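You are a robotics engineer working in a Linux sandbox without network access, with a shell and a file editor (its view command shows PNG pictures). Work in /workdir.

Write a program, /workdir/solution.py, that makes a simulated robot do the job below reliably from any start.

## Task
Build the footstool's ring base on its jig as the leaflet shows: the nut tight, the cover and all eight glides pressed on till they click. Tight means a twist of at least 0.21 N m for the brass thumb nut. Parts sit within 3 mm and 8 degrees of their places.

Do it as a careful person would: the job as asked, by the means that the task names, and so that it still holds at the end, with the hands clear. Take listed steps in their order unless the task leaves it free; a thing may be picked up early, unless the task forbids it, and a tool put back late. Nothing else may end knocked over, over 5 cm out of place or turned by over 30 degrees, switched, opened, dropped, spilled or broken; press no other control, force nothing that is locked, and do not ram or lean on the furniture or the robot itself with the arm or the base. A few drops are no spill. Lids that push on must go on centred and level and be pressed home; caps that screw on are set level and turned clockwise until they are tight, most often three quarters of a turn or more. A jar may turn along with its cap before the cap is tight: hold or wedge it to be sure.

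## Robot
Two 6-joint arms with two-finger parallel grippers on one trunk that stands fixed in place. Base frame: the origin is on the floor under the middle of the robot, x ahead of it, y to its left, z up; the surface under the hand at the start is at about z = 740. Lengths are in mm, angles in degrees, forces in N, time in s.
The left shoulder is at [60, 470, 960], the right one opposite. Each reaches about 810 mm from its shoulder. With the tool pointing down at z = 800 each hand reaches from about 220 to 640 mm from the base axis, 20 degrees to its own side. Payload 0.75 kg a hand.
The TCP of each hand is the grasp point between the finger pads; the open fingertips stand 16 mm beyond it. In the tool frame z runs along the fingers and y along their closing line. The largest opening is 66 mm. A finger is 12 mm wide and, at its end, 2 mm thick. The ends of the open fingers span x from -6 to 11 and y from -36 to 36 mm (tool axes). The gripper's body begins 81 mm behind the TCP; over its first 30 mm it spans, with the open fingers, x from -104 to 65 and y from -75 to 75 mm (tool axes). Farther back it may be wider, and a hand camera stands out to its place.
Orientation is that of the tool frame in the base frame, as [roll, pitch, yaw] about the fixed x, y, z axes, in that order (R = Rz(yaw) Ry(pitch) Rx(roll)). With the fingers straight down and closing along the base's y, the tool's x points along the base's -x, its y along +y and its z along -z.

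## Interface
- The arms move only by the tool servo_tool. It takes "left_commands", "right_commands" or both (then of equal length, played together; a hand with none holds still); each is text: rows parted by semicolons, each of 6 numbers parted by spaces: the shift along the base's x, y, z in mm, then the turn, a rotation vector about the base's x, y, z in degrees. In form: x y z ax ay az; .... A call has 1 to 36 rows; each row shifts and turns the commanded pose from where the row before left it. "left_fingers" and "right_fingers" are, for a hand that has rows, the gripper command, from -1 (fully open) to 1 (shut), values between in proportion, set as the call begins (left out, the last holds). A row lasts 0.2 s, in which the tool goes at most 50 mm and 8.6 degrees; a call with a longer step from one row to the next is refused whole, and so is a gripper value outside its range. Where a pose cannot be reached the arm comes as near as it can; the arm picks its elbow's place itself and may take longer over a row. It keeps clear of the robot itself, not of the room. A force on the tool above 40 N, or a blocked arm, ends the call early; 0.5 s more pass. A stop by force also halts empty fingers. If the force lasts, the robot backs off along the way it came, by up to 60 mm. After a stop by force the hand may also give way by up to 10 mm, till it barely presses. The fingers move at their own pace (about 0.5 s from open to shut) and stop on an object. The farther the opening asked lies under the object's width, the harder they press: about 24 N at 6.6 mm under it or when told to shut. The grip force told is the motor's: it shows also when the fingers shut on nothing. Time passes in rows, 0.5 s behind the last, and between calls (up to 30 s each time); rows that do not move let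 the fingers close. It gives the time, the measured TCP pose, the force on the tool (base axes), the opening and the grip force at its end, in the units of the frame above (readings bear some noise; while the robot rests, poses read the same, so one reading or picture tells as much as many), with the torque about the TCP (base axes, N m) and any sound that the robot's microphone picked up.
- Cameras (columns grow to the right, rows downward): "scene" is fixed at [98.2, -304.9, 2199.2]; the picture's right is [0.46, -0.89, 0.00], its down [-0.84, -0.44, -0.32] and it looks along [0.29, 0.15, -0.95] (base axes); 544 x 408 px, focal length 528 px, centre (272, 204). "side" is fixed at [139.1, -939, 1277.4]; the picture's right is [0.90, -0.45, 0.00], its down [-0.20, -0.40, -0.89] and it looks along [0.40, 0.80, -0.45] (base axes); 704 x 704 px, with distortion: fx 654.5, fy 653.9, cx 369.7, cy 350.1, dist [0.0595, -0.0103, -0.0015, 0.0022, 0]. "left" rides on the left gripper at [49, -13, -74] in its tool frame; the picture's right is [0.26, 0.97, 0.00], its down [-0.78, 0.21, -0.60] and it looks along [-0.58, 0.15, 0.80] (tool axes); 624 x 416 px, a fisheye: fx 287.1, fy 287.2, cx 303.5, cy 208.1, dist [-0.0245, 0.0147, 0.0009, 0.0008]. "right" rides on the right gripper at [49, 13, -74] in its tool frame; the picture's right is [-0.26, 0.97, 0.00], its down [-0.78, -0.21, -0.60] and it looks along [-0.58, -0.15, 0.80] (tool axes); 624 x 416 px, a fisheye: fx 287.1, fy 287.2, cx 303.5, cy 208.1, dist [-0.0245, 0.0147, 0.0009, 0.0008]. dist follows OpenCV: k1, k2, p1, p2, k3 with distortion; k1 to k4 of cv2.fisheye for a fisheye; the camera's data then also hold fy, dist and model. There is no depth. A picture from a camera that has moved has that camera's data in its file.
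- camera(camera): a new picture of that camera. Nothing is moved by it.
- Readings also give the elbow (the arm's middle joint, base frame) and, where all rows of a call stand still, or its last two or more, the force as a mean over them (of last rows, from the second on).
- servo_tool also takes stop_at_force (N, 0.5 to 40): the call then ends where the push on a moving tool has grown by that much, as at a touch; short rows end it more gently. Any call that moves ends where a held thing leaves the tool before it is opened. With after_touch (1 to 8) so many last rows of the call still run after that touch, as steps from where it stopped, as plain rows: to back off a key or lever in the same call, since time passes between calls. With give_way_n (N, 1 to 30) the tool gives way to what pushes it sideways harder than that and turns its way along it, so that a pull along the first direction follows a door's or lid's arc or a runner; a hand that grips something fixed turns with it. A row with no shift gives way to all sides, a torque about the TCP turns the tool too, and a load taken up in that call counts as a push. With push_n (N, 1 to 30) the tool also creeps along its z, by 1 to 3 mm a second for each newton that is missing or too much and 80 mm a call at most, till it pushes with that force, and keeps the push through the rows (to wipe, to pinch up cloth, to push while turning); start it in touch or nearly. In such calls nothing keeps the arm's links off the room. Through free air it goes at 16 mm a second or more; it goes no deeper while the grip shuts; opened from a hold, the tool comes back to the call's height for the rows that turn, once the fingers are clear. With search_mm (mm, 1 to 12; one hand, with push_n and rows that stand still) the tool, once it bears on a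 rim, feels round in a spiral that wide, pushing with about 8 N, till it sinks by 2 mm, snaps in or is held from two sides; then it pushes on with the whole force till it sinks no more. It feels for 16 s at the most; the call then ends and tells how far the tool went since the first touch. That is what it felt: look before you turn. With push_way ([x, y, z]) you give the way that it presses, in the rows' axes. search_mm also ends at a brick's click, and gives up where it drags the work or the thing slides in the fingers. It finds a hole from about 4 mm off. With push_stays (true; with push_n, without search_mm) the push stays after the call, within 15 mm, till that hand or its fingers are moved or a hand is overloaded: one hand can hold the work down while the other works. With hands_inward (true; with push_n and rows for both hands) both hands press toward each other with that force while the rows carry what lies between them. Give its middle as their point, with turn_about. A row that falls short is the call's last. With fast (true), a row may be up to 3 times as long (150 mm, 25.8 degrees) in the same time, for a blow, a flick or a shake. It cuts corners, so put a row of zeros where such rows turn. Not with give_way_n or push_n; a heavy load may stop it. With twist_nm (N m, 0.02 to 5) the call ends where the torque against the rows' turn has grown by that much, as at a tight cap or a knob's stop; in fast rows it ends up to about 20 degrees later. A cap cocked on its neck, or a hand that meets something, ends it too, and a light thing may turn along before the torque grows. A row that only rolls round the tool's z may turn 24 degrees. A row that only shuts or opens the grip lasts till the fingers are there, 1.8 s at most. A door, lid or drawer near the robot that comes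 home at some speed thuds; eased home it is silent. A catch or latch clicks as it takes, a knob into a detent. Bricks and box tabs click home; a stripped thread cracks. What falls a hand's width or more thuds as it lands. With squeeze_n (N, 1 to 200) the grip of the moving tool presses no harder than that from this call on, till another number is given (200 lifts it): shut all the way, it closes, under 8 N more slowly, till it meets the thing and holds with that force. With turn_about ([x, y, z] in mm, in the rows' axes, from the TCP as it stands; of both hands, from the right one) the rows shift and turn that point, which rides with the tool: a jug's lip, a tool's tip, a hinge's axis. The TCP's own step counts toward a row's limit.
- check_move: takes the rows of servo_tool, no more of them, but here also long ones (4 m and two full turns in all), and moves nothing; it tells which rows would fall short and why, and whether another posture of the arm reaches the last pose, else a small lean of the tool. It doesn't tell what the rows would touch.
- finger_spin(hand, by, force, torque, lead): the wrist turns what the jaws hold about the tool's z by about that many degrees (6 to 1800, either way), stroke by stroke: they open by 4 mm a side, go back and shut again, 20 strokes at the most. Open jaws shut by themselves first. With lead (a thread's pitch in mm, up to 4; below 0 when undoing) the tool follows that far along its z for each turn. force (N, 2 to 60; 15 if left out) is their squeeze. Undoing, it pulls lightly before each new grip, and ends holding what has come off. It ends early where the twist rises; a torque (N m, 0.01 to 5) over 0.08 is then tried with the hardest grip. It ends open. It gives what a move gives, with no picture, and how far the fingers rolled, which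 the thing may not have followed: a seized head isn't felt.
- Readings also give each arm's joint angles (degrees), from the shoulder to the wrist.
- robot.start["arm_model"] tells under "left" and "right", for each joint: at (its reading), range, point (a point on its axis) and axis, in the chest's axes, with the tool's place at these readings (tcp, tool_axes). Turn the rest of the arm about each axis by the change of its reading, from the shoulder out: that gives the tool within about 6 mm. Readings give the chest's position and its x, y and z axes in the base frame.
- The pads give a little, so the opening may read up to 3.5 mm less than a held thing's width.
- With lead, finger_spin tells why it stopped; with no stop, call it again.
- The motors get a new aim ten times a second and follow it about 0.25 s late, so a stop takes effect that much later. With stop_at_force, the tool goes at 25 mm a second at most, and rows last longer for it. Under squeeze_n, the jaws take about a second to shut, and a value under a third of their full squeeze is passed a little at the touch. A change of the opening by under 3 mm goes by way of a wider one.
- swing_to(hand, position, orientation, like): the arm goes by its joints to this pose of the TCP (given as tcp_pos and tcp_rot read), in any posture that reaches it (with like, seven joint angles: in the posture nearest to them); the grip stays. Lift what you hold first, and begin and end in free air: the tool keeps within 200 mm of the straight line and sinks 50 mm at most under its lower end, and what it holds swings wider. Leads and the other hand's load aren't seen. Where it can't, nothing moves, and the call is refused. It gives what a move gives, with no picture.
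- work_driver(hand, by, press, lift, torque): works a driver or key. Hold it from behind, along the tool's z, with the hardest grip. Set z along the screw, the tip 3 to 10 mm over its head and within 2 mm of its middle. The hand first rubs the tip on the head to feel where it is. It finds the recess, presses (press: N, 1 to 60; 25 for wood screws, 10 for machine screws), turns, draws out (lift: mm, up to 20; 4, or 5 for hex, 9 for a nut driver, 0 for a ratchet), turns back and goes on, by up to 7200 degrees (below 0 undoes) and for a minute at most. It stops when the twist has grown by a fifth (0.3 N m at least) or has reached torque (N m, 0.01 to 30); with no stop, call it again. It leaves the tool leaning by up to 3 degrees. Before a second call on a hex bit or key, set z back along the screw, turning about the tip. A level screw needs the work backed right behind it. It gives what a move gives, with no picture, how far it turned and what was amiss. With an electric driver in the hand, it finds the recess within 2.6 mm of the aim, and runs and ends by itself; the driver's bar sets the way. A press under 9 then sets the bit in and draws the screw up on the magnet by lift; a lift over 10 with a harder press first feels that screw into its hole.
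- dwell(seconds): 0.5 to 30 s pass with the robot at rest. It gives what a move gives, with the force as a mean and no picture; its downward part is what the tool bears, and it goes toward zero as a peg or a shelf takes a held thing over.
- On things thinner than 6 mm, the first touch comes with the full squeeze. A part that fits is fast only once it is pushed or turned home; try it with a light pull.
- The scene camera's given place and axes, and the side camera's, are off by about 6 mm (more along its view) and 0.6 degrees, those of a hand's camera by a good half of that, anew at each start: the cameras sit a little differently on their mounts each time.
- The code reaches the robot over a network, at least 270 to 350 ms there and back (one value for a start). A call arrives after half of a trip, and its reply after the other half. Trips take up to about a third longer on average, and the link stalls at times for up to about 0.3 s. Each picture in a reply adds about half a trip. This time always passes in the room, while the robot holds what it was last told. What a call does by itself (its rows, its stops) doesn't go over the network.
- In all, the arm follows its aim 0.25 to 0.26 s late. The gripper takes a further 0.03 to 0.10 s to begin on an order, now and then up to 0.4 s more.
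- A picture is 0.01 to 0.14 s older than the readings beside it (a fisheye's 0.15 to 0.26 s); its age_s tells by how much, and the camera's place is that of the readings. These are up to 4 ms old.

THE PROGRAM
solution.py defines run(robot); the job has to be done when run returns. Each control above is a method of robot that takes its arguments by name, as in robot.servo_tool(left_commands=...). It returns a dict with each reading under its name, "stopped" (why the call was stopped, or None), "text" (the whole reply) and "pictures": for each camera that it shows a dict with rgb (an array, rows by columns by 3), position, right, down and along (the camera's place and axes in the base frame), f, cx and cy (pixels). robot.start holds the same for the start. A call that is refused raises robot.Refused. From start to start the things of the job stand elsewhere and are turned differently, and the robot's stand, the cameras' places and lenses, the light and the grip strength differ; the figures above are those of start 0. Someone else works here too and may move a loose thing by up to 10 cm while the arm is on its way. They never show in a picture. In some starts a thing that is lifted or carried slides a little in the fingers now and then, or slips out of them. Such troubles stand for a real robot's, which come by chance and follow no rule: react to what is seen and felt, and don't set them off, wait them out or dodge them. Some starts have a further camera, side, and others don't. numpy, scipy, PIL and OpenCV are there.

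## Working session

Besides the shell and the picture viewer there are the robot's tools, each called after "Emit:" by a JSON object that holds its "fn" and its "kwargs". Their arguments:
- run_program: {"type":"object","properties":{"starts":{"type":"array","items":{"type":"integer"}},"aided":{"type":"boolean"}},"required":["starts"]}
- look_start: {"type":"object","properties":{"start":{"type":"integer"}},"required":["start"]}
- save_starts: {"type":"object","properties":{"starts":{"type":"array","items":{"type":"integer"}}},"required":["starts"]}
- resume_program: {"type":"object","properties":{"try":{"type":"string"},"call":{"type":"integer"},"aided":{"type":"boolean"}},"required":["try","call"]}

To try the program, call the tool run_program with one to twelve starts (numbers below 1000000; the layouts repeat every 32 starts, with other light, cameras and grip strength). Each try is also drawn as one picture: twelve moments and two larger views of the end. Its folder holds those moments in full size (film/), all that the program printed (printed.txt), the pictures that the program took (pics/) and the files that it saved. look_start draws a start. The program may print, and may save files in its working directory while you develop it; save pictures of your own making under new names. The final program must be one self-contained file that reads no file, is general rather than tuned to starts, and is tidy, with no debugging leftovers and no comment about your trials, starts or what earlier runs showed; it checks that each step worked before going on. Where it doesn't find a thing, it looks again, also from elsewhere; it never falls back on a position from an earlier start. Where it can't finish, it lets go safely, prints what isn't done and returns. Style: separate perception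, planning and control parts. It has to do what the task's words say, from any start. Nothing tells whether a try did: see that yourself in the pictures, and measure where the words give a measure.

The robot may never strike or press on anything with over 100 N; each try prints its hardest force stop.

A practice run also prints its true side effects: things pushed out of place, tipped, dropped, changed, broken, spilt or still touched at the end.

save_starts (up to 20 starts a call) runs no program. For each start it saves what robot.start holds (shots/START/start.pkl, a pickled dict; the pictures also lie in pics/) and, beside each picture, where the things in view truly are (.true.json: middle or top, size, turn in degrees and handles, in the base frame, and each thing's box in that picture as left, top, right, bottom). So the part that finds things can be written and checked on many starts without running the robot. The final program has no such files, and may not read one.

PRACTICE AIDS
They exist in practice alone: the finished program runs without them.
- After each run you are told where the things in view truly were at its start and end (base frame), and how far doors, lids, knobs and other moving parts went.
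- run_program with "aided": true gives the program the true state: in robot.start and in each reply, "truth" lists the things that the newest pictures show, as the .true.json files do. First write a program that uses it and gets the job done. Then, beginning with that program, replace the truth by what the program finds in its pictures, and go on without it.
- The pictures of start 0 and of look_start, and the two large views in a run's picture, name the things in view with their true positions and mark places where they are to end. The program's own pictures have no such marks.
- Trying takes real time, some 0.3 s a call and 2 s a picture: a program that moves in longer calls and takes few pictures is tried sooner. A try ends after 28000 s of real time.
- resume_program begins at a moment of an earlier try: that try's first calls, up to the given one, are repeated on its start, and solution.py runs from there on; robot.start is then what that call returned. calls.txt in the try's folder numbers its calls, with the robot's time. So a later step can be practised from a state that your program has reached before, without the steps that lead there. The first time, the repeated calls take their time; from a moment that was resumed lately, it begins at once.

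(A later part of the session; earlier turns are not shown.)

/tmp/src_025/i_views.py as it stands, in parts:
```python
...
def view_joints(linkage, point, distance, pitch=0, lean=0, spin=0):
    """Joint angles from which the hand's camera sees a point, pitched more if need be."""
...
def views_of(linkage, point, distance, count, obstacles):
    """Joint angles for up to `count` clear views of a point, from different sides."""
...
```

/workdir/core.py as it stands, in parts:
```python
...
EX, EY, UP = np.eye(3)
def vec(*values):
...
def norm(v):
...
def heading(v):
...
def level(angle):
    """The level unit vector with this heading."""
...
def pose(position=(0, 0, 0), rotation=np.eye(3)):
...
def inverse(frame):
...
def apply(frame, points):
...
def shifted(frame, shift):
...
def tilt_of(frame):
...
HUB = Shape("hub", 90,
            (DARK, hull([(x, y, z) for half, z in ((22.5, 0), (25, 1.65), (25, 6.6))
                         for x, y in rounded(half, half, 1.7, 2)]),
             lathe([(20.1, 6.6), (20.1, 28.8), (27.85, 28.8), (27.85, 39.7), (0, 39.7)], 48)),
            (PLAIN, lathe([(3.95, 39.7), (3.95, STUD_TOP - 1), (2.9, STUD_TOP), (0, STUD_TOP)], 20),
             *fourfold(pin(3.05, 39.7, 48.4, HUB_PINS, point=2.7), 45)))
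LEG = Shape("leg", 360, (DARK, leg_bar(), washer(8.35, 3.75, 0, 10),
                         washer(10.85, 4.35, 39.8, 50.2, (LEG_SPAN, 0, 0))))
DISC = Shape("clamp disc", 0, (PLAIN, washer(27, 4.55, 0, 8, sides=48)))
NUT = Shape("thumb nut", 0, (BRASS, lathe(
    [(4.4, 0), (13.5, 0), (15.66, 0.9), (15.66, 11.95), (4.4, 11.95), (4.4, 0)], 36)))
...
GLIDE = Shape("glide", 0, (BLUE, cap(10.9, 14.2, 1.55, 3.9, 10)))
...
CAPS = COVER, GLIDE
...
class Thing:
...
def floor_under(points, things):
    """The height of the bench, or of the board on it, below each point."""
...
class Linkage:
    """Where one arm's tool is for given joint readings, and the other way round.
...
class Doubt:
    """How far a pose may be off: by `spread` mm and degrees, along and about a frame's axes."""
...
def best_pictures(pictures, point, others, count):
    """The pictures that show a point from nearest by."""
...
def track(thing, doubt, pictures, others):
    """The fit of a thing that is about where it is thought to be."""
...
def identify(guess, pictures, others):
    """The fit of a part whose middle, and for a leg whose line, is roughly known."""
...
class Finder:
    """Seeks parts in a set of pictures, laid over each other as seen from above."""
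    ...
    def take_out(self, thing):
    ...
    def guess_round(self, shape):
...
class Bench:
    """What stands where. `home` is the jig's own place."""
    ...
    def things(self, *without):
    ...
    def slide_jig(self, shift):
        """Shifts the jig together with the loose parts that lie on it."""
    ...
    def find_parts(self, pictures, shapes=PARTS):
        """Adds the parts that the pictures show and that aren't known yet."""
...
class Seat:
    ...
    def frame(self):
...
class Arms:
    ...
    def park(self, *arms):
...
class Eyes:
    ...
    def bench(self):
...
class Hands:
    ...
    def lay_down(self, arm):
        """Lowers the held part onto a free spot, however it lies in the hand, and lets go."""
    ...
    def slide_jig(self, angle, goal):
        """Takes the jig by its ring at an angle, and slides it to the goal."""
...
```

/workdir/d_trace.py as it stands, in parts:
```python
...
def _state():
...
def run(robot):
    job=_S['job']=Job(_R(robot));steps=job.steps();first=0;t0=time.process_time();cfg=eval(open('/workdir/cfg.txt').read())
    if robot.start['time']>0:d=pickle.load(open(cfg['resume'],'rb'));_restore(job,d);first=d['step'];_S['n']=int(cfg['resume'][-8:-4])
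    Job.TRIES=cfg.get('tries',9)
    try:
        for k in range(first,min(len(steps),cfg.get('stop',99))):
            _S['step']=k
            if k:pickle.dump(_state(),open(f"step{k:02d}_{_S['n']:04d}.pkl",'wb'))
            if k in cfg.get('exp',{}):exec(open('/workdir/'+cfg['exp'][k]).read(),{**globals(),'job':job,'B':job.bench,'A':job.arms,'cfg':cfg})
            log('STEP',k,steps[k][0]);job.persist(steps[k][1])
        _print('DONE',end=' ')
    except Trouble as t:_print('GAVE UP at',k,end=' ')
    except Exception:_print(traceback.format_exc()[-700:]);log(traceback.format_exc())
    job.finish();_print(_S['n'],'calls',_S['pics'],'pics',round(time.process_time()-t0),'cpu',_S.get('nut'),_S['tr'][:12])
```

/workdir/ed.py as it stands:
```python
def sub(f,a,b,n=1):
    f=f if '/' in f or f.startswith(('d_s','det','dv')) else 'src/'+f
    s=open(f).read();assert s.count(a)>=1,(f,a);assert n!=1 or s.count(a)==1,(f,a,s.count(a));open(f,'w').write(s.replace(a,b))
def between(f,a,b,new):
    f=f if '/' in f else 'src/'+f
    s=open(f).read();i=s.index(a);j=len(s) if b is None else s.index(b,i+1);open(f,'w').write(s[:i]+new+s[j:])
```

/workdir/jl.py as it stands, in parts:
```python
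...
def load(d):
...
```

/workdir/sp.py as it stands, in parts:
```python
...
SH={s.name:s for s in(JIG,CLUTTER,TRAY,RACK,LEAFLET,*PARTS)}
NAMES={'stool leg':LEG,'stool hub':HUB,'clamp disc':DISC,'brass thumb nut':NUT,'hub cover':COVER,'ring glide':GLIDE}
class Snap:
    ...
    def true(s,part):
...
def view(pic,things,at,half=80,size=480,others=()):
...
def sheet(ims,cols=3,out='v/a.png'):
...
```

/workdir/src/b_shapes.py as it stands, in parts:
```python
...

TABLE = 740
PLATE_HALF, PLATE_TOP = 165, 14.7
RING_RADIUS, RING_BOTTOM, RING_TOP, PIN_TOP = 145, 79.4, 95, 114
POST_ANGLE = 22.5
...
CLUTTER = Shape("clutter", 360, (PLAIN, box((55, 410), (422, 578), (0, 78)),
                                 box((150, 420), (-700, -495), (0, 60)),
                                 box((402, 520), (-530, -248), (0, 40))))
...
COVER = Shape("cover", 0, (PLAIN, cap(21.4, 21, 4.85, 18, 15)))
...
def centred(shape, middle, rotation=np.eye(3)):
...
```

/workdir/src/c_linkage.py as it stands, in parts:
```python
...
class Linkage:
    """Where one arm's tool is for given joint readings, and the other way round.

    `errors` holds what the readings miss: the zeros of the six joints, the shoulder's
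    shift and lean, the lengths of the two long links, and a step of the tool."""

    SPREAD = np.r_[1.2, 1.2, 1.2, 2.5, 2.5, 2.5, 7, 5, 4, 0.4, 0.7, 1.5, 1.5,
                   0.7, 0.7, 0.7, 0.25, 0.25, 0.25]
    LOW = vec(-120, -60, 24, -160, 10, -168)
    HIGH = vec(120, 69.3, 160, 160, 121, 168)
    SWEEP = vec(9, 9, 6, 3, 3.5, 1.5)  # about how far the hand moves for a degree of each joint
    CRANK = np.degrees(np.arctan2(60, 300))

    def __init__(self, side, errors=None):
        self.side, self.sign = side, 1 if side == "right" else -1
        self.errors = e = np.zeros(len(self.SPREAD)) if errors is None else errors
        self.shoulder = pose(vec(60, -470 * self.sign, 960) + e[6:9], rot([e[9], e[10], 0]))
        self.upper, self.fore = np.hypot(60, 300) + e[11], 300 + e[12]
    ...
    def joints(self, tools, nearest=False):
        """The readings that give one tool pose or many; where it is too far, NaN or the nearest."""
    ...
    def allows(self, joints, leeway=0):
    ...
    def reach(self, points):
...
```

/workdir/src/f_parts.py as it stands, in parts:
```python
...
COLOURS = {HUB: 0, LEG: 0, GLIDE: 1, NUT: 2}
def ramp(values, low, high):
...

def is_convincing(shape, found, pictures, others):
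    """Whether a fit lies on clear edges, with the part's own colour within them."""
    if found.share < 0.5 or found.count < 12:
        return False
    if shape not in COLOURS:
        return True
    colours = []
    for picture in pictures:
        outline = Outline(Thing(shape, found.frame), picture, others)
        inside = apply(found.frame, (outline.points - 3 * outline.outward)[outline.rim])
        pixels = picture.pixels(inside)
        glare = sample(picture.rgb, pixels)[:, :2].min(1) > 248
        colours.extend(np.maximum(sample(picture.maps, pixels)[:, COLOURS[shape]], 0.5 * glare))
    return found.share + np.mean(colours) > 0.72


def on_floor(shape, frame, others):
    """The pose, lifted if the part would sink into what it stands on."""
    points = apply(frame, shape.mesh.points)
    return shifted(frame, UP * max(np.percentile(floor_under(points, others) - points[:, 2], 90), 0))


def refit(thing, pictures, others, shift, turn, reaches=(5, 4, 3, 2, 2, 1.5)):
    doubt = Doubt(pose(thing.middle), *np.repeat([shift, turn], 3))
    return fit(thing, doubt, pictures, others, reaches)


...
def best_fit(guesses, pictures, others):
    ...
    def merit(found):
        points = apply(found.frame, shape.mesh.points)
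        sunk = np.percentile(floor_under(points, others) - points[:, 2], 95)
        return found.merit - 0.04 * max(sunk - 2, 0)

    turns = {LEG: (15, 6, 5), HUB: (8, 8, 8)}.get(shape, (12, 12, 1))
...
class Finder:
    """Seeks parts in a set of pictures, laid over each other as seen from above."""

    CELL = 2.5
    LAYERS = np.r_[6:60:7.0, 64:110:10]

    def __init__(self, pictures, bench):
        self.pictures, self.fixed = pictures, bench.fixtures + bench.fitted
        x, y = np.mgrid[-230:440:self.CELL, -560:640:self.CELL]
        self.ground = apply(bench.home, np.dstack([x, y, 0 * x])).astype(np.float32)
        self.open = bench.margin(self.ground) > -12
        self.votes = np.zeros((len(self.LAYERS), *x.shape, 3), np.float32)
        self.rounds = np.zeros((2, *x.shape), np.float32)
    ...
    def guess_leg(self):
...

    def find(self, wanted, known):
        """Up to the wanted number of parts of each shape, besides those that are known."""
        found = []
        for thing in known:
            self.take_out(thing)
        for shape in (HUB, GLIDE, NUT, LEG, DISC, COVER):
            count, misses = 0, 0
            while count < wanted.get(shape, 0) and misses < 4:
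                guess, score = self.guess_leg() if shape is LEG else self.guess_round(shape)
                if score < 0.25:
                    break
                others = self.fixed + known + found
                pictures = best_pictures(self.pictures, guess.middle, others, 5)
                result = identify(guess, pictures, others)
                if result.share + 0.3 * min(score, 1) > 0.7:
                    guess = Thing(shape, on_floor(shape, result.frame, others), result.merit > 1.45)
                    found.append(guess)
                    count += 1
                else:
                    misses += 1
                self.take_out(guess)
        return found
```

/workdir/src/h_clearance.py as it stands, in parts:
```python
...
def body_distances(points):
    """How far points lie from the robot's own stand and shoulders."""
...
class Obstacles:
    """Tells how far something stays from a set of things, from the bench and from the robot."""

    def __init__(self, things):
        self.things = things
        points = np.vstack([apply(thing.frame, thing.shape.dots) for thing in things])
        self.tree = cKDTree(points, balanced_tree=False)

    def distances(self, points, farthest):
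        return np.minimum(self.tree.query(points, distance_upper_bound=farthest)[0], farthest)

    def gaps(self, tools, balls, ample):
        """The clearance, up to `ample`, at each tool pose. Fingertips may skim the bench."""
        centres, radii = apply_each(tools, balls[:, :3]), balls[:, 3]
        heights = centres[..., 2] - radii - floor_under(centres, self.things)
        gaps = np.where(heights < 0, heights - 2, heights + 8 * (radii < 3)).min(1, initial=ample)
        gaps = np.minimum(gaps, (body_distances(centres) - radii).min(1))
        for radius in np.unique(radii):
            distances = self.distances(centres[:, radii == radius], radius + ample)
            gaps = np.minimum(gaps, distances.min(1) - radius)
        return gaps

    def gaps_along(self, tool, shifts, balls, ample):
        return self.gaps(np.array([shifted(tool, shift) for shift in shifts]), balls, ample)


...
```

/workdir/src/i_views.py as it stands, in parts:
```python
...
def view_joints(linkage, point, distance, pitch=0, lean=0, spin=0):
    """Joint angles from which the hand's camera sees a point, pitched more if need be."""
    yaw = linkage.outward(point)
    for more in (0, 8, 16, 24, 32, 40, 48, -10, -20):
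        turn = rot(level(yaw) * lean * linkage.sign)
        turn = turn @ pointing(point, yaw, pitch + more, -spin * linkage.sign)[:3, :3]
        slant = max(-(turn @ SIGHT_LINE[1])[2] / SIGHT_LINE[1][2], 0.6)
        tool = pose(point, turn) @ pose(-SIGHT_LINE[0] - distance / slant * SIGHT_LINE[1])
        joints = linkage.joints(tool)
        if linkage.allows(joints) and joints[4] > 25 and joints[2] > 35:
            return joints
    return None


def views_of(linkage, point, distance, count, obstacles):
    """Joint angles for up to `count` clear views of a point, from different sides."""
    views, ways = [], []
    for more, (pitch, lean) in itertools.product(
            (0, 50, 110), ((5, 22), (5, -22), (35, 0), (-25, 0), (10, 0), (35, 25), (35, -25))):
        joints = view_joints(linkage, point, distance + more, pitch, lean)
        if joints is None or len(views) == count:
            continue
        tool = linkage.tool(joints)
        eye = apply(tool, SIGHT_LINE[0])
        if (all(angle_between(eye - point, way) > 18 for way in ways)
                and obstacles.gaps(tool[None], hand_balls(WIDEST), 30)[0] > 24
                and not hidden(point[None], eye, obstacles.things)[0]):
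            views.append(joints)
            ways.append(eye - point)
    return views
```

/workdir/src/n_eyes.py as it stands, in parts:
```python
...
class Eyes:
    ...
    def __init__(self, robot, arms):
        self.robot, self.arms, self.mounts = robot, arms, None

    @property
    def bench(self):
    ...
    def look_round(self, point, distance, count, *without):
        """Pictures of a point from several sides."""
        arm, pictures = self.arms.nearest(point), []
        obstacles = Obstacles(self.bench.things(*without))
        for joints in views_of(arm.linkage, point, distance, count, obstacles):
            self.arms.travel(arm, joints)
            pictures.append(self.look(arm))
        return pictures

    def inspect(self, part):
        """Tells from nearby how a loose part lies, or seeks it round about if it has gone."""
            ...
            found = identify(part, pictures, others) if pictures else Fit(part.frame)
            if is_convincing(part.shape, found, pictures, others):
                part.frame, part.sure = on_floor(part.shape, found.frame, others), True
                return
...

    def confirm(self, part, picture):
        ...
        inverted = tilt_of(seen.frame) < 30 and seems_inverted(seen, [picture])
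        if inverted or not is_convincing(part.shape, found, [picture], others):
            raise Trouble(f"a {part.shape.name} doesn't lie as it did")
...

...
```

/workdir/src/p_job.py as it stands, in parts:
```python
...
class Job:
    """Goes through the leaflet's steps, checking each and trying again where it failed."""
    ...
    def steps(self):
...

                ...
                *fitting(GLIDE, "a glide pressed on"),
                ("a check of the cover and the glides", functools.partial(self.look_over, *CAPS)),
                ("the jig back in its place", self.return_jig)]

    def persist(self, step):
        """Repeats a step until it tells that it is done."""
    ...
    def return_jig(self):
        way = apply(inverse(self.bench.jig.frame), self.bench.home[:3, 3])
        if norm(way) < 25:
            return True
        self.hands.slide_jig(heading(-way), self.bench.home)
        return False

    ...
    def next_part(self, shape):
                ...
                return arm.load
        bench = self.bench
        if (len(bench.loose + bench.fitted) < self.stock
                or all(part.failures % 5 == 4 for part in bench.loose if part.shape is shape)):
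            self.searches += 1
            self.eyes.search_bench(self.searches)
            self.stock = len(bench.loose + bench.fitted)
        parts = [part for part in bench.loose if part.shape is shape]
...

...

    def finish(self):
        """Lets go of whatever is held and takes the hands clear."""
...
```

View /workdir/v/a.png

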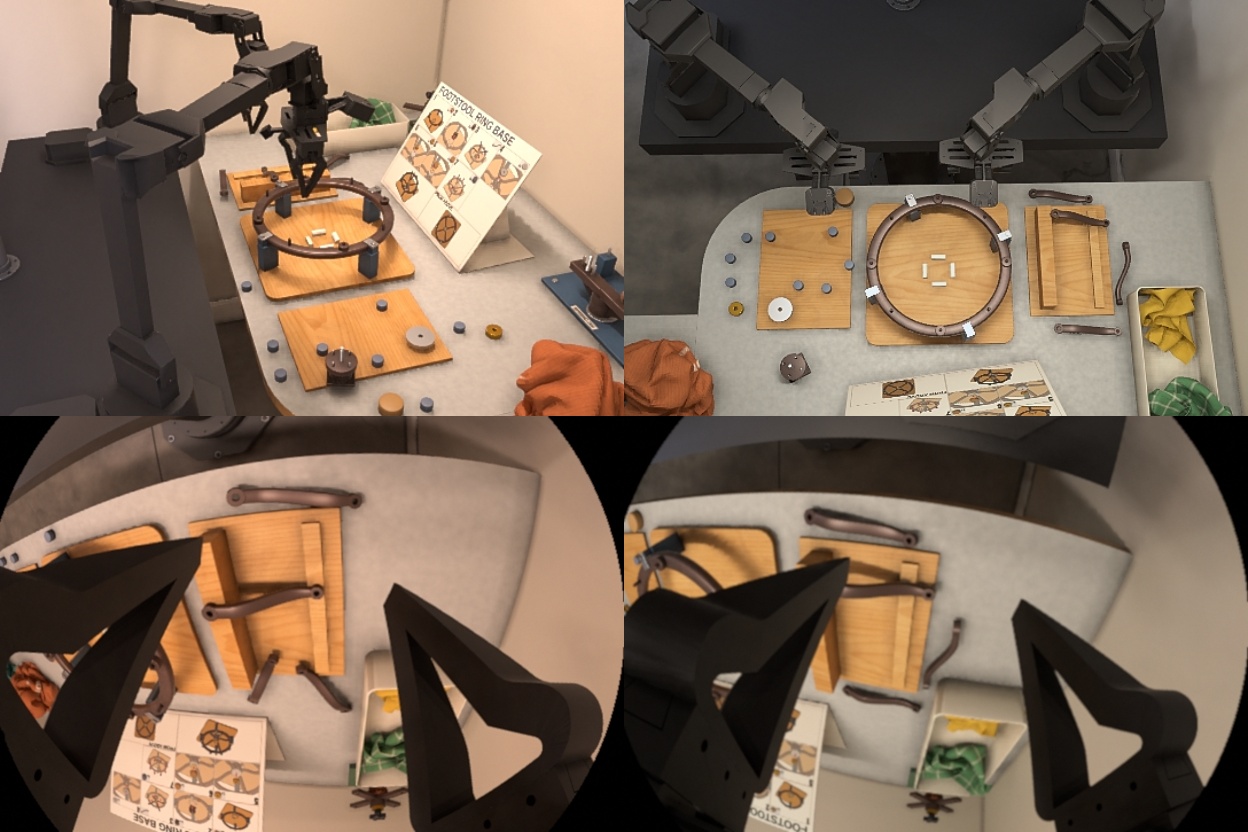

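```bash
cd /workdir && python3 - <<'E'
from ed import *
sub('b_shapes.py',"TABLE = 740\n","TABLE = 740\nWALL = 640  # to the left of the jig's place\n")
sub('h_clearance.py','''from the bench and from the robot."""''','''the bench, the wall and the robot."""''')
sub('h_clearance.py',"""        self.tree = cKDTree(points, balanced_tree=False)
""","""        self.tree = cKDTree(points, balanced_tree=False)
        self.wall = WALL + next((t.frame[1, 3] for t in things if t.shape is CLUTTER), np.inf)
""")
sub('h_clearance.py',"""        gaps = np.minimum(gaps, (body_distances(centres) - radii).min(1))
""","""        room = np.minimum(body_distances(centres), self.wall - centres[..., 1])
        gaps = np.minimum(gaps, (room - radii).min(1))
""")
sub('c_linkage.py',"LOW = vec(-120,","LOW = vec(-50,")
sub('c_linkage.py',"HIGH = vec(120,","HIGH = vec(100,")
f='i_views.py'
sub(f,"        if linkage.allows(joints) and joints[4] > 25 and joints[2] > 35:","        if (linkage.allows(joints) and joints[4] > 25 and joints[2] > 35\n                and linkage.reach((tool @ inverse(linkage.hand))[:3, 3]) > 90):")
sub(f,"def views_of(linkage, point, distance, count, obstacles):","def views_of(linkage, point, distance, count, obstacles, random):")
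sub(f,"        joints = view_joints(linkage, point, distance + more, pitch, lean)","        angles = vec(pitch, lean, 0) + random.uniform(-1, 1, 3) * (5, 5, 20)\n        joints = view_joints(linkage, point, distance + more, *angles)")
sub('n_eyes.py',"point, distance, count, obstacles):","point, distance, count, obstacles, self.random):")
sub('n_eyes.py',"        self.robot, self.arms, self.mounts = robot, arms, None\n","        self.robot, self.arms, self.mounts = robot, arms, None\n        self.random = np.random.default_rng(0)  # so that a second look differs from the first\n")
E
python3 build.py d_trace.py; ./tt.sh 28 17 293 335 | cut -c1-150|head -12;./tt.sh 28 20 410 430| cut -c1-150; grep -o "('cov[^)]*)" runs/028_start17/trace.txt; ls runs/028_start17/s02[89]* runs/028_start20/s04[12]*; sed -n '/^class Outline/,/^def search_table/p' src/d_picture.py
```

```text
293 track jig 0.74 0.74 n464 [0.1 0.1 0.1 -0.1 0.1 -0. ]
293 track thumb nut 0.79 0.79 n97 [-0.5 -0.5 0. -2.3 -1.2 0. ]
293 sits True [0.8 0. 2.6] | true [0. 0. 79.] t0 y77.0 err [0.3 -0.6 -0.3] tilt 3
293 STEP 10 the cover pressed on
293 CARRY cover [65.6 -129.8 24.8] 35 True
296 track cover 0.28 0.28 n22 [1. -0.1 0. 0.1 -0.2 -0. ]
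296 TROUBLE confirm a cover doesn't lie as it did
296 CARRY cover [65.6 -129.8 24.8] 35 False
296 TROUBLE inspect a cover isn't where it was
296 SEARCH
334 identify glide 5 0.88 0.88 n192 [-194.4 -180.5 7.7] 4
334 identify glide 5 0.91 0.91 n156 [-199.1 -72.5 7.6] 4
412 track jig 0.79 0.79 n425 [-0.2 0.4 0.1 0. -0.1 -0. ]
412 track thumb nut 0.78 0.79 n97 [0.6 -0.2 -0. 2.2 1.2 0.5]
412 sits True [0.5 -0. 2.4] | true [-87. -28. 79.] t0 y-12.0 err [-0.1 0.7 -0.2] tilt 2
412 STEP 10 the cover pressed on
412 CARRY cover [-56.2 -371.5 19.7] 4 False
418 identify cover 3 0.68 0.68 n249 [-56.5 -370.7 18.6] 2
418 inspected | true [-56. -371. 19.] t0 y-121.0 err [-0.5 0.3 0.6] tilt 2
420 track cover 0.48 0.48 n80 [0.2 0.2 -0.9 0.2 0. 0.2]
420 TROUBLE confirm a cover doesn't lie as it did
420 CARRY cover [-56.5 -370.7 19.6] 2 False
426 identify cover 3 0.68 0.68 n246 [-56. -370.7 18. ] 2
426 inspected | true [-56. -371. 19.] t0 y-121.0 err [0. 0.3 0.6] tilt 2
428 track cover 0.40 0.40 n81 [0.7 0.2 -1.1 0.6 -0.3 -0. ]
428 TROUBLE confirm a cover doesn't lie as it did
428 CARRY cover [-56. -370.7 19.6] 2 False
('cov', 65, -129, 24, 35, 1)
('cov', 57, -138, 31, 94, 0)
('cov', -55, 139, 28, 59, 0)
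runs/028_start17/s0293.pkl
runs/028_start17/s0296.pkl
runs/028_start17/s0299.pkl
runs/028_start20/s0412.pkl
runs/028_start20/s0414.pkl
runs/028_start20/s0416.pkl
runs/028_start20/s0418.pkl
runs/028_start20/s0420.pkl
runs/028_start20/s0422.pkl
runs/028_start20/s0424.pkl
runs/028_start20/s0426.pkl
runs/028_start20/s0428.pkl
class Outline:
    """Points on those edges of a thing that one picture should show."""

    def __init__(self, thing, picture, others=(), spacing=None):
        self.picture, mesh = picture, thing.shape.mesh
        eye = apply(inverse(thing.frame), picture.eye)
        size = thing.shape.extent / norm(eye - thing.shape.middle)
        spacing = spacing or np.clip(size / 14, 1.5 / picture.focal[0], 0.016)
        edges, shares, rim = mesh.outline(eye, spacing)
        a, b = mesh.points[mesh.edges[edges].T]
        points = a + (b - a) * shares[:, None]
        seen = picture.shows(picture.pixels(apply(thing.frame, points)))
        rays = points[seen] - eye
        seen[seen] = mesh.depth(eye, unit(rays)) > norm(rays) - 0.7
        seen[seen] = ~hidden(apply(thing.frame, points[seen]), picture.eye, others)
        edges, self.points, self.rim = edges[seen], points[seen], rim[seen]
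        self.along = unit(b - a)[seen]
        outward = unit(np.cross(self.along, self.points - eye))
        bulge = mesh.normals[mesh.edge_faces[edges]].sum(1)
        self.outward = np.where((outward * bulge).sum(1, keepdims=True) < 0, -outward, outward)
        self.tones = thing.shape.tones[mesh.edge_shell[edges]] * self.rim[:, None]
        self.toned = self.tones.any(1)

    def project(self, frames):
        """The points, their pixels and their outward normals, at one pose or many."""
        turns = np.swapaxes(frames[..., :3, :3], -1, -2)
        points = self.points @ turns + frames[..., None, :3, 3]
        pixels = self.picture.pixels(points)
        along = unit(self.picture.pixels(points + 0.1 * self.along @ turns) - pixels)
        outward = self.picture.pixels(points + 0.1 * self.outward @ turns) - pixels
        return points, pixels, unit(outward - along * (outward * along).sum(-1, keepdims=True))

    def evidence(self, frame, frames, blur):
        """How well the picture's edges bear out each of many poses that are like `frame`."""
        normals = self.project(frame)[2].astype(np.float32)
        across, down = self.picture.slopes(blur)
        scores = []
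        for some in np.array_split(frames, len(frames) * len(self.points) // 200000 + 1):
            pixels = self.picture.pixels(apply_each(some, self.points))
            step = sample(across, pixels) * normals[:, :1] + sample(down, pixels) * normals[:, 1:]
            size = np.sqrt(np.einsum("nmc,nmc->nm", step, step) / 3)
            toned = np.maximum(np.einsum("nmc,mc->nm", step, self.tones), 0)
            plain = np.where(self.toned, 0.4, np.where(self.rim, 1, 0.6)) * size / (size + 0.15)
            scores.append(np.maximum(toned / (toned + 0.15), plain).sum(1))
        return np.concatenate(scores)

    def measure(self, frame, reach):
        """Seeks the edge within `reach` pixels of each point.

        Returns the points, how their pixels move outward for a shift, the edges' offsets,
        and how clear these edges are."""
        picture = self.picture
        points, pixels, normals = self.project(frame)
        places = np.arange(-reach - 1, reach + 1.01, 0.5)
        line = pixels[:, None] + places[:, None] * normals[:, None]
        colours = sample(picture.colours, line, cv2.INTER_CUBIC)
        steps = (colours[:, 2:] - colours[:, :-2]) / (colours.mean(1, keepdims=True) + 20)
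        toned = np.einsum("nmc,nc->nm", steps, self.tones)
        usable = picture.shows(line)
        usable = usable[:, 2:] & usable[:, :-2]
        strength = norm(steps) / 1.7 * np.where(toned < 0, 0.35, 1) * usable
        before, here, after = strength[:, :-2], strength[:, 1:-1], strength[:, 2:]
        peaks = (here > before) & (here >= after) & usable[:, :-2] & usable[:, 2:]
        places = places[2:-2]
        best = (np.sqrt(here) * peaks * np.exp(-0.5 * (places / reach) ** 2)).argmax(1)
        before, here, after, found = (a[np.arange(len(best)), best]
                                      for a in (before, here, after, peaks))
        bend = np.minimum(before - 2 * here + after, -1e-9)
        offsets = places[best] + 0.25 * np.clip((before - after) / bend, -1, 1)
        gains = [((picture.pixels(points + 0.01 * axis) - pixels) * normals).sum(1) / 0.01
                 for axis in np.eye(3)]
        return points, np.transpose(gains), offsets, np.clip((here - 0.015) / 0.045, 0, 1) * found


class Doubt:
    """How far a pose may be off: by `spread` mm and degrees, along and about a frame's axes."""

    def __init__(self, about, *spread):
        self.about, self.spread = about, np.array(spread, float)

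    def poses(self, frame, steps):
        """The frame after each of these steps."""
        moves = np.tile(np.eye(4), (len(steps), 1, 1))
        moves[:, :3, 3] = steps[:, :3]
        moves[:, :3, :3] = Rotation.from_rotvec(steps[:, 3:], degrees=True).as_matrix()
        return self.about @ moves @ inverse(self.about) @ frame


def lattice(**ranges):
    """All steps made of x, y, z, rx, ry and rz, each given as (farthest, spacing)."""
    axes = []
    for name in ("x", "y", "z", "rx", "ry", "rz"):
        farthest, spacing = ranges.get(name, (0, 1))
        count = int(farthest / spacing + 1e-6)
        axes.append(np.arange(-count, count + 1.0) * spacing)
    return np.stack(np.meshgrid(*axes), -1).reshape(-1, 6)


def search(thing, frames, pictures, blur, others=(), spacing=None):
    """The one of many poses of a thing that the pictures bear out best, and its score."""
    outlines = [Outline(thing, picture, others, spacing) for picture in pictures]
    scores = sum(o.evidence(thing.frame, frames, blur) for o in outlines if len(o.points))
    count = sum(len(o.points) for o in outlines)
    return frames[np.argmax(scores)], np.max(scores) / (count + 10)


@dataclass
class Fit:
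    frame: np.ndarray
    share: float = 0  # of the rim that should show, how much was found in its place
    detail: float = 0  # the same for rim and creases together
    count: int = 0  # points of the rim that should show
    information: np.ndarray = None  # on a step in the axes of the doubt

    @property
    def merit(self):
        return self.share + self.detail


def fit(thing, doubt, pictures, others=(), reaches=(4, 3, 2, 2, 1.5), start=None):
    """Moves a thing, within the doubt on its pose, till its edges lie on those in the pictures."""
    frame = thing.frame if start is None else start
    into = inverse(doubt.about)
    step = step_between(np.eye(4), into @ frame @ inverse(thing.frame) @ doubt.about)
    outlined, prior = None, np.diag(1 / doubt.spread ** 2)
    for reach in reaches:
        if outlined is None or norm(step_between(outlined, frame)) > 1.5:
            outlines = [Outline(Thing(thing.shape, frame), picture, others) for picture in pictures]
            outlines, outlined = [o for o in outlines if o.rim.sum() > 4], frame
            if not outlines:
                return Fit(frame)
        points, gains, offsets, clear = map(
            np.concatenate, zip(*[o.measure(frame, reach) for o in outlines]))
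        gains = gains @ doubt.about[:3, :3]
        rows = np.c_[gains, np.radians(np.cross(apply(into, points) - step[:3], gains))]
        noise = max(reach / 5, 0.4)
        weights = 0.3 * clear / (noise ** 2 + offsets ** 2)
        weighted = rows.T * weights
        rim = np.concatenate([o.rim for o in outlines])
        swell = weights * rim  # blur may shift the whole rim in or out by a part of a pixel
        weighted -= np.outer(rows.T @ swell, swell) / (swell.sum() + 1 / 0.35 ** 2)
        information = weighted @ rows
        change = np.linalg.solve(information + prior, weighted @ offsets - prior @ step)
        step = np.r_[step[:3] + change[:3], turn_of(rot(change[3:]) @ rot(step[3:]))]
        frame = doubt.poses(thing.frame, step[None])[0]
    hits = np.minimum(2 * clear, 1) * np.exp(-0.5 * ((offsets - rows @ change) / 0.7) ** 2)
    return Fit(frame, hits[rim].mean(), hits.mean(), rim.sum(), information)
```

```bash
cd /workdir && sed -n 9,14p src/b_shapes.py; sed -n 112,123p src/b_shapes.py; python3 - <<'E'
from sp import *
ims=[]
for n in (414,418,420,428):
    s=Snap(28,20,n);x=[t for t in s.B.loose if t.shape is COVER][0];p=s.true(x)[0];ims.append(view(s.pic,[],p,70,300))
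S=[Snap(f) for f in sorted(glob.glob('runs/028_start17/s03[0-3]*'))]
x=centred(COVER,apply(S[0].B.home,(84,-278,19)))
P=best_pictures([s.pic for s in S],x.middle,S[0].B.fixtures,4)
for p in P:ims.append(view(p,[],x.middle,50,300))
sheet(ims,4)
E
```

```text
POST_ANGLE = 22.5
HUB_PINS, FLANGE_TOP, STUD_TOP = 20, 40, 69
LEG_SPAN = 125
LEG_CHORD = unit(vec(LEG_SPAN, 0, 40))
FINGERTIP, PAD_MIDDLE, WIDEST = 16.8, 3.0, 66

             *fourfold(pin(3.05, 39.7, 48.4, HUB_PINS, point=2.7), 45)))
LEG = Shape("leg", 360, (DARK, leg_bar(), washer(8.35, 3.75, 0, 10),
                         washer(10.85, 4.35, 39.8, 50.2, (LEG_SPAN, 0, 0))))
DISC = Shape("clamp disc", 0, (PLAIN, washer(27, 4.55, 0, 8, sides=48)))
NUT = Shape("thumb nut", 0, (BRASS, lathe(
    [(4.4, 0), (13.5, 0), (15.66, 0.9), (15.66, 11.95), (4.4, 11.95), (4.4, 0)], 36)))
COVER = Shape("cover", 0, (PLAIN, cap(21.4, 21, 4.85, 18, 15)))
GLIDE = Shape("glide", 0, (BLUE, cap(10.9, 14.2, 1.55, 3.9, 10)))
PARTS = {HUB: 1, LEG: 4, DISC: 1, NUT: 1, COVER: 1, GLIDE: 8}
CAPS = COVER, GLIDE
```

View /workdir/v/a.png

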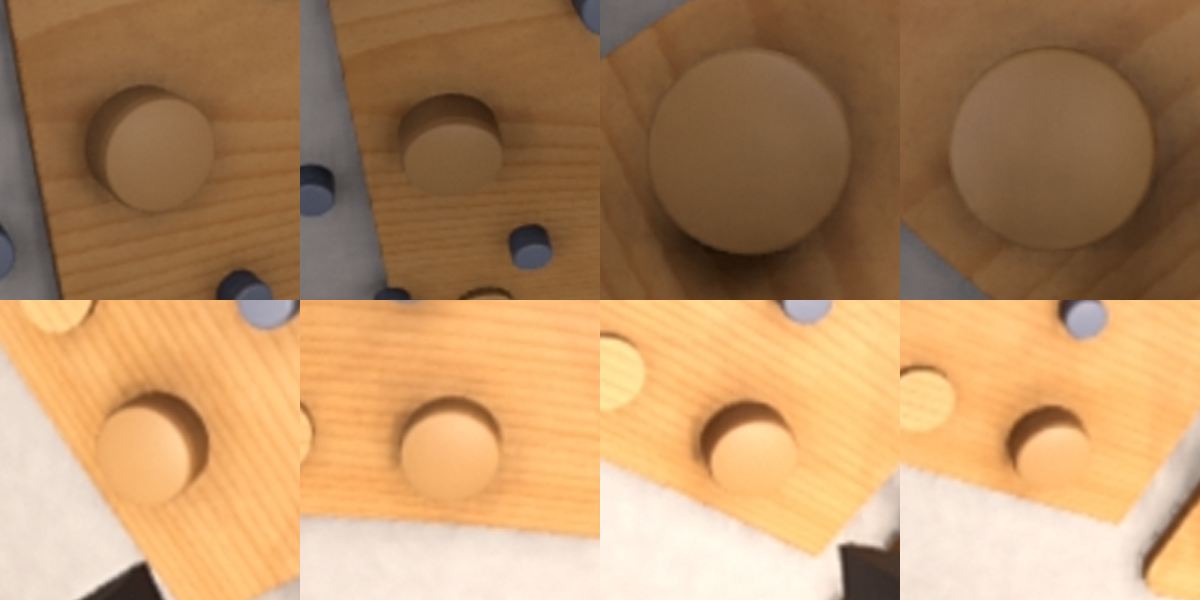

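```bash
cd /workdir && cat > fc.py <<'E'
from sp import *
def survey(run,start,lo=0,hi=41,step=1):
    st=pickle.load(open(glob.glob(f'runs/{run:03d}_start{start}/step{step:02d}_*')[0],'rb'))
    S=[Snap(f) for f in sorted(glob.glob(f'runs/{run:03d}_start{start}/s0*')) if lo<=int(f[-8:-4])<=hi]
    T=lambda L:[Thing(SH[n],f,u) for n,f,u in L];B=Bench(st['home']);B.fixtures=T(st['fix']);B.jig=B.fixtures[0];B.fitted=T(st['fitted']);B.loose=T(st['loose'])
    for s in S:s.B=B;s.st=st;s.K=Linkage(s.side,st['arms'][s.side][0])
    truth={(t['name'],*t['centre']):(NAMES[t['name']],apply(B.home,vec(*t['centre'])-st['J']),t['tilt']) for s in S for t in s.truth if t['name'] in NAMES}
    return B,[s.pic for s in S],list(truth.values())
if __name__=='__main__':
  for a in sys.argv[1:]:
    B,P,T=survey(*map(int,a.split('/')));F=Finder(P,B)
    for x in B.loose:
        if x.shape is not COVER:F.take_out(x)
    tp=[p for s,p,_ in T if s is COVER][0];o=[];others=[t for t in B.things() if t.shape is not COVER]
    for i in range(5):
        g,sc=F.guess_round(COVER);pics=best_pictures(P,g.middle,others,5);r=identify(g,pics,others);t=Thing(COVER,r.frame);F.take_out(g)
        pts=apply(r.frame,COVER.mesh.points);h=(pts[:,2]-floor_under(pts,others)).min()
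        o.append(f"{'*' if norm(t.middle-tp)<5 else ''}{sc:.2f} {r.share:.2f} n{r.count} t{tilt_of(r.frame):.0f} h{h:.0f}")
    print(a,' | '.join(o),flush=True)
E
(python3 fc.py 28/17 28/17/297/334/10 28/20 25/9 28/21 > /tmp/a.txt 2>&1 &  python3 fc.py 28/17/335/372/10 28/0 28/10 28/12 27/13; wait; cat /tmp/a.txt)
```

```text
28/17/335/372/10 1.11 0.56 n122 t59 h-13 | 0.96 0.32 n344 t16 h2 | *0.84 0.61 n334 t8 h-3 | 0.83 0.95 n51 t47 h-28 | 0.77 0.53 n81 t14 h-12
28/0 *1.43 0.82 n316 t5 h-2 | 0.98 0.55 n124 t11 h-4 | 0.90 0.85 n69 t80 h-10 | 0.90 0.77 n98 t44 h-26 | 0.75 0.40 n266 t24 h-3
28/10 *1.44 0.85 n306 t1 h-0 | 1.11 0.50 n109 t90 h-9 | 1.04 0.79 n30 t73 h-18 | 0.98 0.76 n44 t96 h-16 | 0.85 0.24 n293 t142 h-6
28/12 *1.38 0.88 n230 t3 h-0 | 0.99 0.58 n98 t92 h-8 | 0.93 0.94 n23 t78 h-14 | 0.80 0.39 n261 t84 h-1 | 0.70 0.50 n275 t25 h-17
27/13 *1.52 0.88 n288 t2 h-1 | 0.99 0.28 n342 t143 h-2 | 0.96 0.57 n97 t9 h-13 | 0.71 0.40 n284 t25 h-17 | 0.71 0.47 n218 t11 h-7
28/17 0.93 0.90 n46 t35 h-22 | 0.84 0.38 n230 t127 h-13 | *0.84 0.61 n333 t3 h-1 | 0.83 0.57 n121 t90 h-10 | 0.73 0.45 n257 t16 h-10
28/17/297/334/10 0.98 0.37 n339 t59 h-7 | 0.89 0.58 n49 t94 h-11 | *0.84 0.57 n315 t5 h-3 | 0.74 0.59 n91 t158 h-10 | 0.73 0.38 n208 t8 h-14
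28/20 *1.10 0.68 n298 t4 h-3 | 0.88 0.89 n51 t83 h-11 | 0.85 0.43 n225 t98 h-8 | 0.79 0.61 n68 t102 h-14 | 0.78 0.21 n302 t54 h-7
25/9 *1.32 0.82 n269 t14 h-0 | 0.89 0.94 n51 t53 h-31 | 0.85 0.53 n129 t91 h-9 | 0.76 0.34 n277 t59 h-11 | 0.76 0.31 n13 t126 h-30
28/21 *1.44 0.91 n356 t4 h-2 | 0.99 0.72 n25 t108 h-25 | 0.85 0.53 n103 t94 h-12 | 0.78 0.60 n153 t74 h-6 | 0.74 0.31 n277 t168 h-14
```

```bash
cd /workdir && cat > fc2.py <<'E'
from sp import *
import core
src=open('core.py').read()
for name,rep in (('as is',[]),('x1.7',[("np.clip((here - 0.015) / 0.045","np.clip((1.7*here - 0.015) / 0.045")]),('x2.5',[("np.clip((here - 0.015) / 0.045","np.clip((2.5*here - 0.015) / 0.045")])):
    s=src
    for a,b in rep:s=s.replace(a,b)
    i=s.index('class Outline');exec(s[i:s.index('class Doubt')],core.__dict__)
    for n in (420,428,436,444):
        S=Snap(28,20,n);x=[t for t in S.B.loose if t.shape is COVER][0];p=S.true(x)[0];o=[]
        for d in [(0,0,0)]+[level(a)*r for r in(15,45) for a in range(0,360,60)]:
            t=Thing(COVER,shifted(x.frame,np.array(d)));f=track(t,Doubt(pose(t.middle),2,2,1,2,2,2),[S.pic],S.B.things(x));o.append(f.share if f.count>12 else 0)
            if len(o)==1:e=Thing(COVER,f.frame).middle-p
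        print(name,n,round(o[0],2),e,np.sort(o[1:])[-4:])
E
python3 fc2.py; grep -h "track cover" runs/02[578]*/trace.txt | awk '{print $4}' | sort | head -20 | tr '\n' ' '
```

```text
as is 420 0.48 [-0.33  0.42 -0.31] [0.16 0.21 0.21 0.23]
as is 428 0.4 [ 0.69  0.45 -0.56] [0.16 0.17 0.18 0.19]
as is 436 0.48 [ 0.14 -0.04 -0.22] [0.17 0.17 0.18 0.19]
as is 444 0.47 [-0.71  1.06 -0.63] [0.16 0.19 0.19 0.22]
x1.7 420 0.61 [-0.42  0.53 -0.3 ] [0.27 0.28 0.28 0.36]
x1.7 428 0.45 [ 0.77  0.5  -0.45] [0.22 0.26 0.28 0.34]
x1.7 436 0.54 [ 0.4  -0.17 -0.14] [0.26 0.29 0.31 0.34]
x1.7 444 0.51 [ 0.47  0.59 -0.5 ] [0.26 0.28 0.3  0.37]
x2.5 420 0.6 [-0.43  0.55 -0.27] [0.36 0.37 0.44 0.47]
x2.5 428 0.5 [ 0.8   0.51 -0.38] [0.31 0.34 0.37 0.46]
x2.5 436 0.56 [ 0.44 -0.17 -0.15] [0.36 0.38 0.39 0.41]
x2.5 444 0.53 [-0.72  1.06 -0.59] [0.33 0.35 0.37 0.46]
0.08 0.28 0.40 0.47 0.48 0.48 0.55 0.57 0.60 0.62 0.62 0.64 0.65 0.66 0.66 0.69 0.69 0.70 0.70 0.71 
```

```bash
cd /workdir && python3 - <<'E'
from ed import *
f='f_parts.py'
sub(f,"def is_convincing(shape, found, pictures, others):","def is_convincing(shape, found, pictures, others, least=0.5):")
sub(f,"    if found.share < 0.5 or found.count < 12:","    if found.share < least or found.count < 12 or sinkage(shape, found.frame, others) > 8:")
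sub(f,"np.mean(colours) > 0.72","np.mean(colours) > least + 0.22")
between(f,"def on_floor","def refit",'''def sinkage(shape, frame, others):
    """How deep a part in this pose would sink into what it stands on."""
    points = apply(frame, shape.mesh.points)
    return max(np.percentile(floor_under(points, others) - points[:, 2], 90), 0)


def on_floor(shape, frame, others):
    return shifted(frame, UP * sinkage(shape, frame, others))


''')
sub(f,"""        points = apply(found.frame, shape.mesh.points)
        sunk = np.percentile(floor_under(points, others) - points[:, 2], 95)
        return found.merit - 0.04 * max(sunk - 2, 0)
""","""        return found.merit - 0.04 * max(sinkage(shape, found.frame, others) - 2, 0)
""")
between(f,"    def find(self, wanted, known):",None,'''    def candidate(self, shape, others):
        """The likeliest part of a shape in the cells still open, and how credible it is."""
        guess, score = self.guess_leg() if shape is LEG else self.guess_round(shape)
        if score < 0.25:
            return 0, guess
        pictures = best_pictures(self.pictures, guess.middle, others, 5)
        found = identify(guess, pictures, others)
        credit = found.share + 0.3 * min(score, 1)
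        if shape not in COLOURS:
            credit -= 0.2 + 0.03 * max(sinkage(shape, found.frame, others) - 3, 0)
            credit -= 0.6 * ramp(-found.count / max(len(pictures), 1), -45, 0)
        part = Thing(shape, on_floor(shape, found.frame, others), found.merit > 1.45)
        self.take_out(part if credit > self.CREDIBLE else guess)
        return credit, part

    def find(self, wanted, known):
        """Up to the wanted number of parts of each shape, besides those that are known."""
        found, cells = [], self.open
        for shape in (HUB, GLIDE, NUT, LEG, DISC, COVER):
            self.open = cells.copy()
            for thing in known + found:
                self.take_out(thing)
            lacking, doubtful = wanted.get(shape, 0), []
            while lacking > 0 and len(doubtful) < (4 if shape in COLOURS else 7):
                credit, part = self.candidate(shape, self.fixed + known + found)
                if credit > self.CREDIBLE:
                    found.append(part)
                    lacking -= 1
                else:
                    doubtful.append((credit, part))
            if lacking > 0:
                credit, part = max(doubtful, key=lambda pair: pair[0])
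                found += [Thing(shape, part.frame)] if credit > 0.45 else []
        return found
''')
sub(f,"    CELL = 2.5\n","    CELL, CREDIBLE = 2.5, 0.7\n")
sub('n_eyes.py',"        if inverted or not is_convincing(part.shape, found, [picture], others):","        least = 0.3 if part.shape is COVER or part.failures > 1 else 0.5  # the cover matches the wood\n        if inverted or not is_convincing(part.shape, found, [picture], others, least):")
sub('n_eyes.py',"            if is_convincing(part.shape, found, pictures, others):","            if is_convincing(part.shape, found, pictures, others, 0.5 - 0.03 * min(part.failures, 3)):")
E
python3 build.py d_trace.py; cat > fa.py <<'E'
from fc import *
for a in sys.argv[1:]:
    B,P,T=survey(*map(int,a.split('/')));B.loose=[];B.find_parts(P);o=[]
    for x in B.loose:
        c=[(norm(x.middle-p),t) for s,p,t in T if s is x.shape];d,t=min(c)
        if d>4 or abs(t-tilt_of(x.frame))>25:o.append(f'{x.shape.name} d{d:.0f} t{t}/{tilt_of(x.frame):.0f} {x.sure}')
    print(a,len(B.loose)+len(B.fitted),o,flush=True)
E
(python3 fa.py 28/17 28/17/297/334/10 28/20 25/9 28/21 25/2 25/3 25/5 25/27 > /tmp/a.txt 2>&1 &  python3 fa.py 28/17/335/372/10 28/0 28/10 28/12 27/13 25/8 27/1 27/6 28/11; wait; cat /tmp/a.txt)
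```

```text
28/17/335/372/10 16 []
28/0 16 []
28/10 16 []
28/12 16 []
27/13 16 []
25/8 16 []
27/1 16 []
27/6 16 []
28/11 16 []
28/17 16 []
28/17/297/334/10 16 []
28/20 16 []
25/9 16 []
28/21 16 []
25/2 16 ['leg d11 t19/152 False']
25/3 16 []
25/5 16 []
25/27 16 []
```

```bash
cd /workdir && python3 - <<'E'
from ed import *
f='f_parts.py'
sub(f,"credit -= 0.2 + 0.03","credit -= 0.13 + 0.03")
sub(f,"if credit > 0.45 else []","if credit > self.CREDIBLE - 0.1 else []")
between('p_job.py',"    def finish(self):",None,'''    def empty_hands(self):
        for arm in self.arms:
            if arm.load:
                self.hands.lay_down(arm)
        return True

    def clear_hands(self):
        self.arms.park(*self.arms)
        return True

    def finish(self):
        """Leaves the bench in order, however far the job has got."""
        for text, step in (("the held part laid down", self.empty_hands),
                           ("the jig back in its place", self.return_jig),
                           ("the hands clear", self.clear_hands)):
            try:
                self.persist(step)
            except Trouble as trouble:
                print(f"Not done: {text}, as {trouble}.")


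def run(robot):
    job = Job(robot)
    steps = job.steps()
    try:
        while steps:
            job.persist(steps[0][1])
            del steps[0]
    except Trouble as trouble:
        print(f"Stopped, as {trouble}. Not done: {'; '.join(text for text, _ in steps)}.")
    else:
        print("The ring base is built.")
    finally:
        job.finish()
''')
sub('p_job.py',''', *CAPS)),
                ("the jig back in its place", self.return_jig)]''',''', *CAPS))]''')
sub('p_job.py','''        way = apply(inverse(self.bench.jig.frame), self.bench.home[:3, 3])
        if norm(way) < 25:
            return True
        self.hands.slide_jig(heading(-way), self.bench.home)
''','''        bench = self.bench
        if bench is None or norm((bench.jig.frame - bench.home)[:2, 3]) < 25:
            return True
        way = apply(inverse(bench.jig.frame), bench.home[:3, 3])
        self.hands.slide_jig(heading(-way), bench.home)
''')
sub('/workdir/d_trace.py',"    job.finish();","    _S['step']=20;pickle.dump(_state(),open(f\"step20_{_S['n']:04d}.pkl\",'wb'));job.finish();")
E
python3 build.py d_trace.py; python3 -c "import solution"
```

```text
(no output)
```

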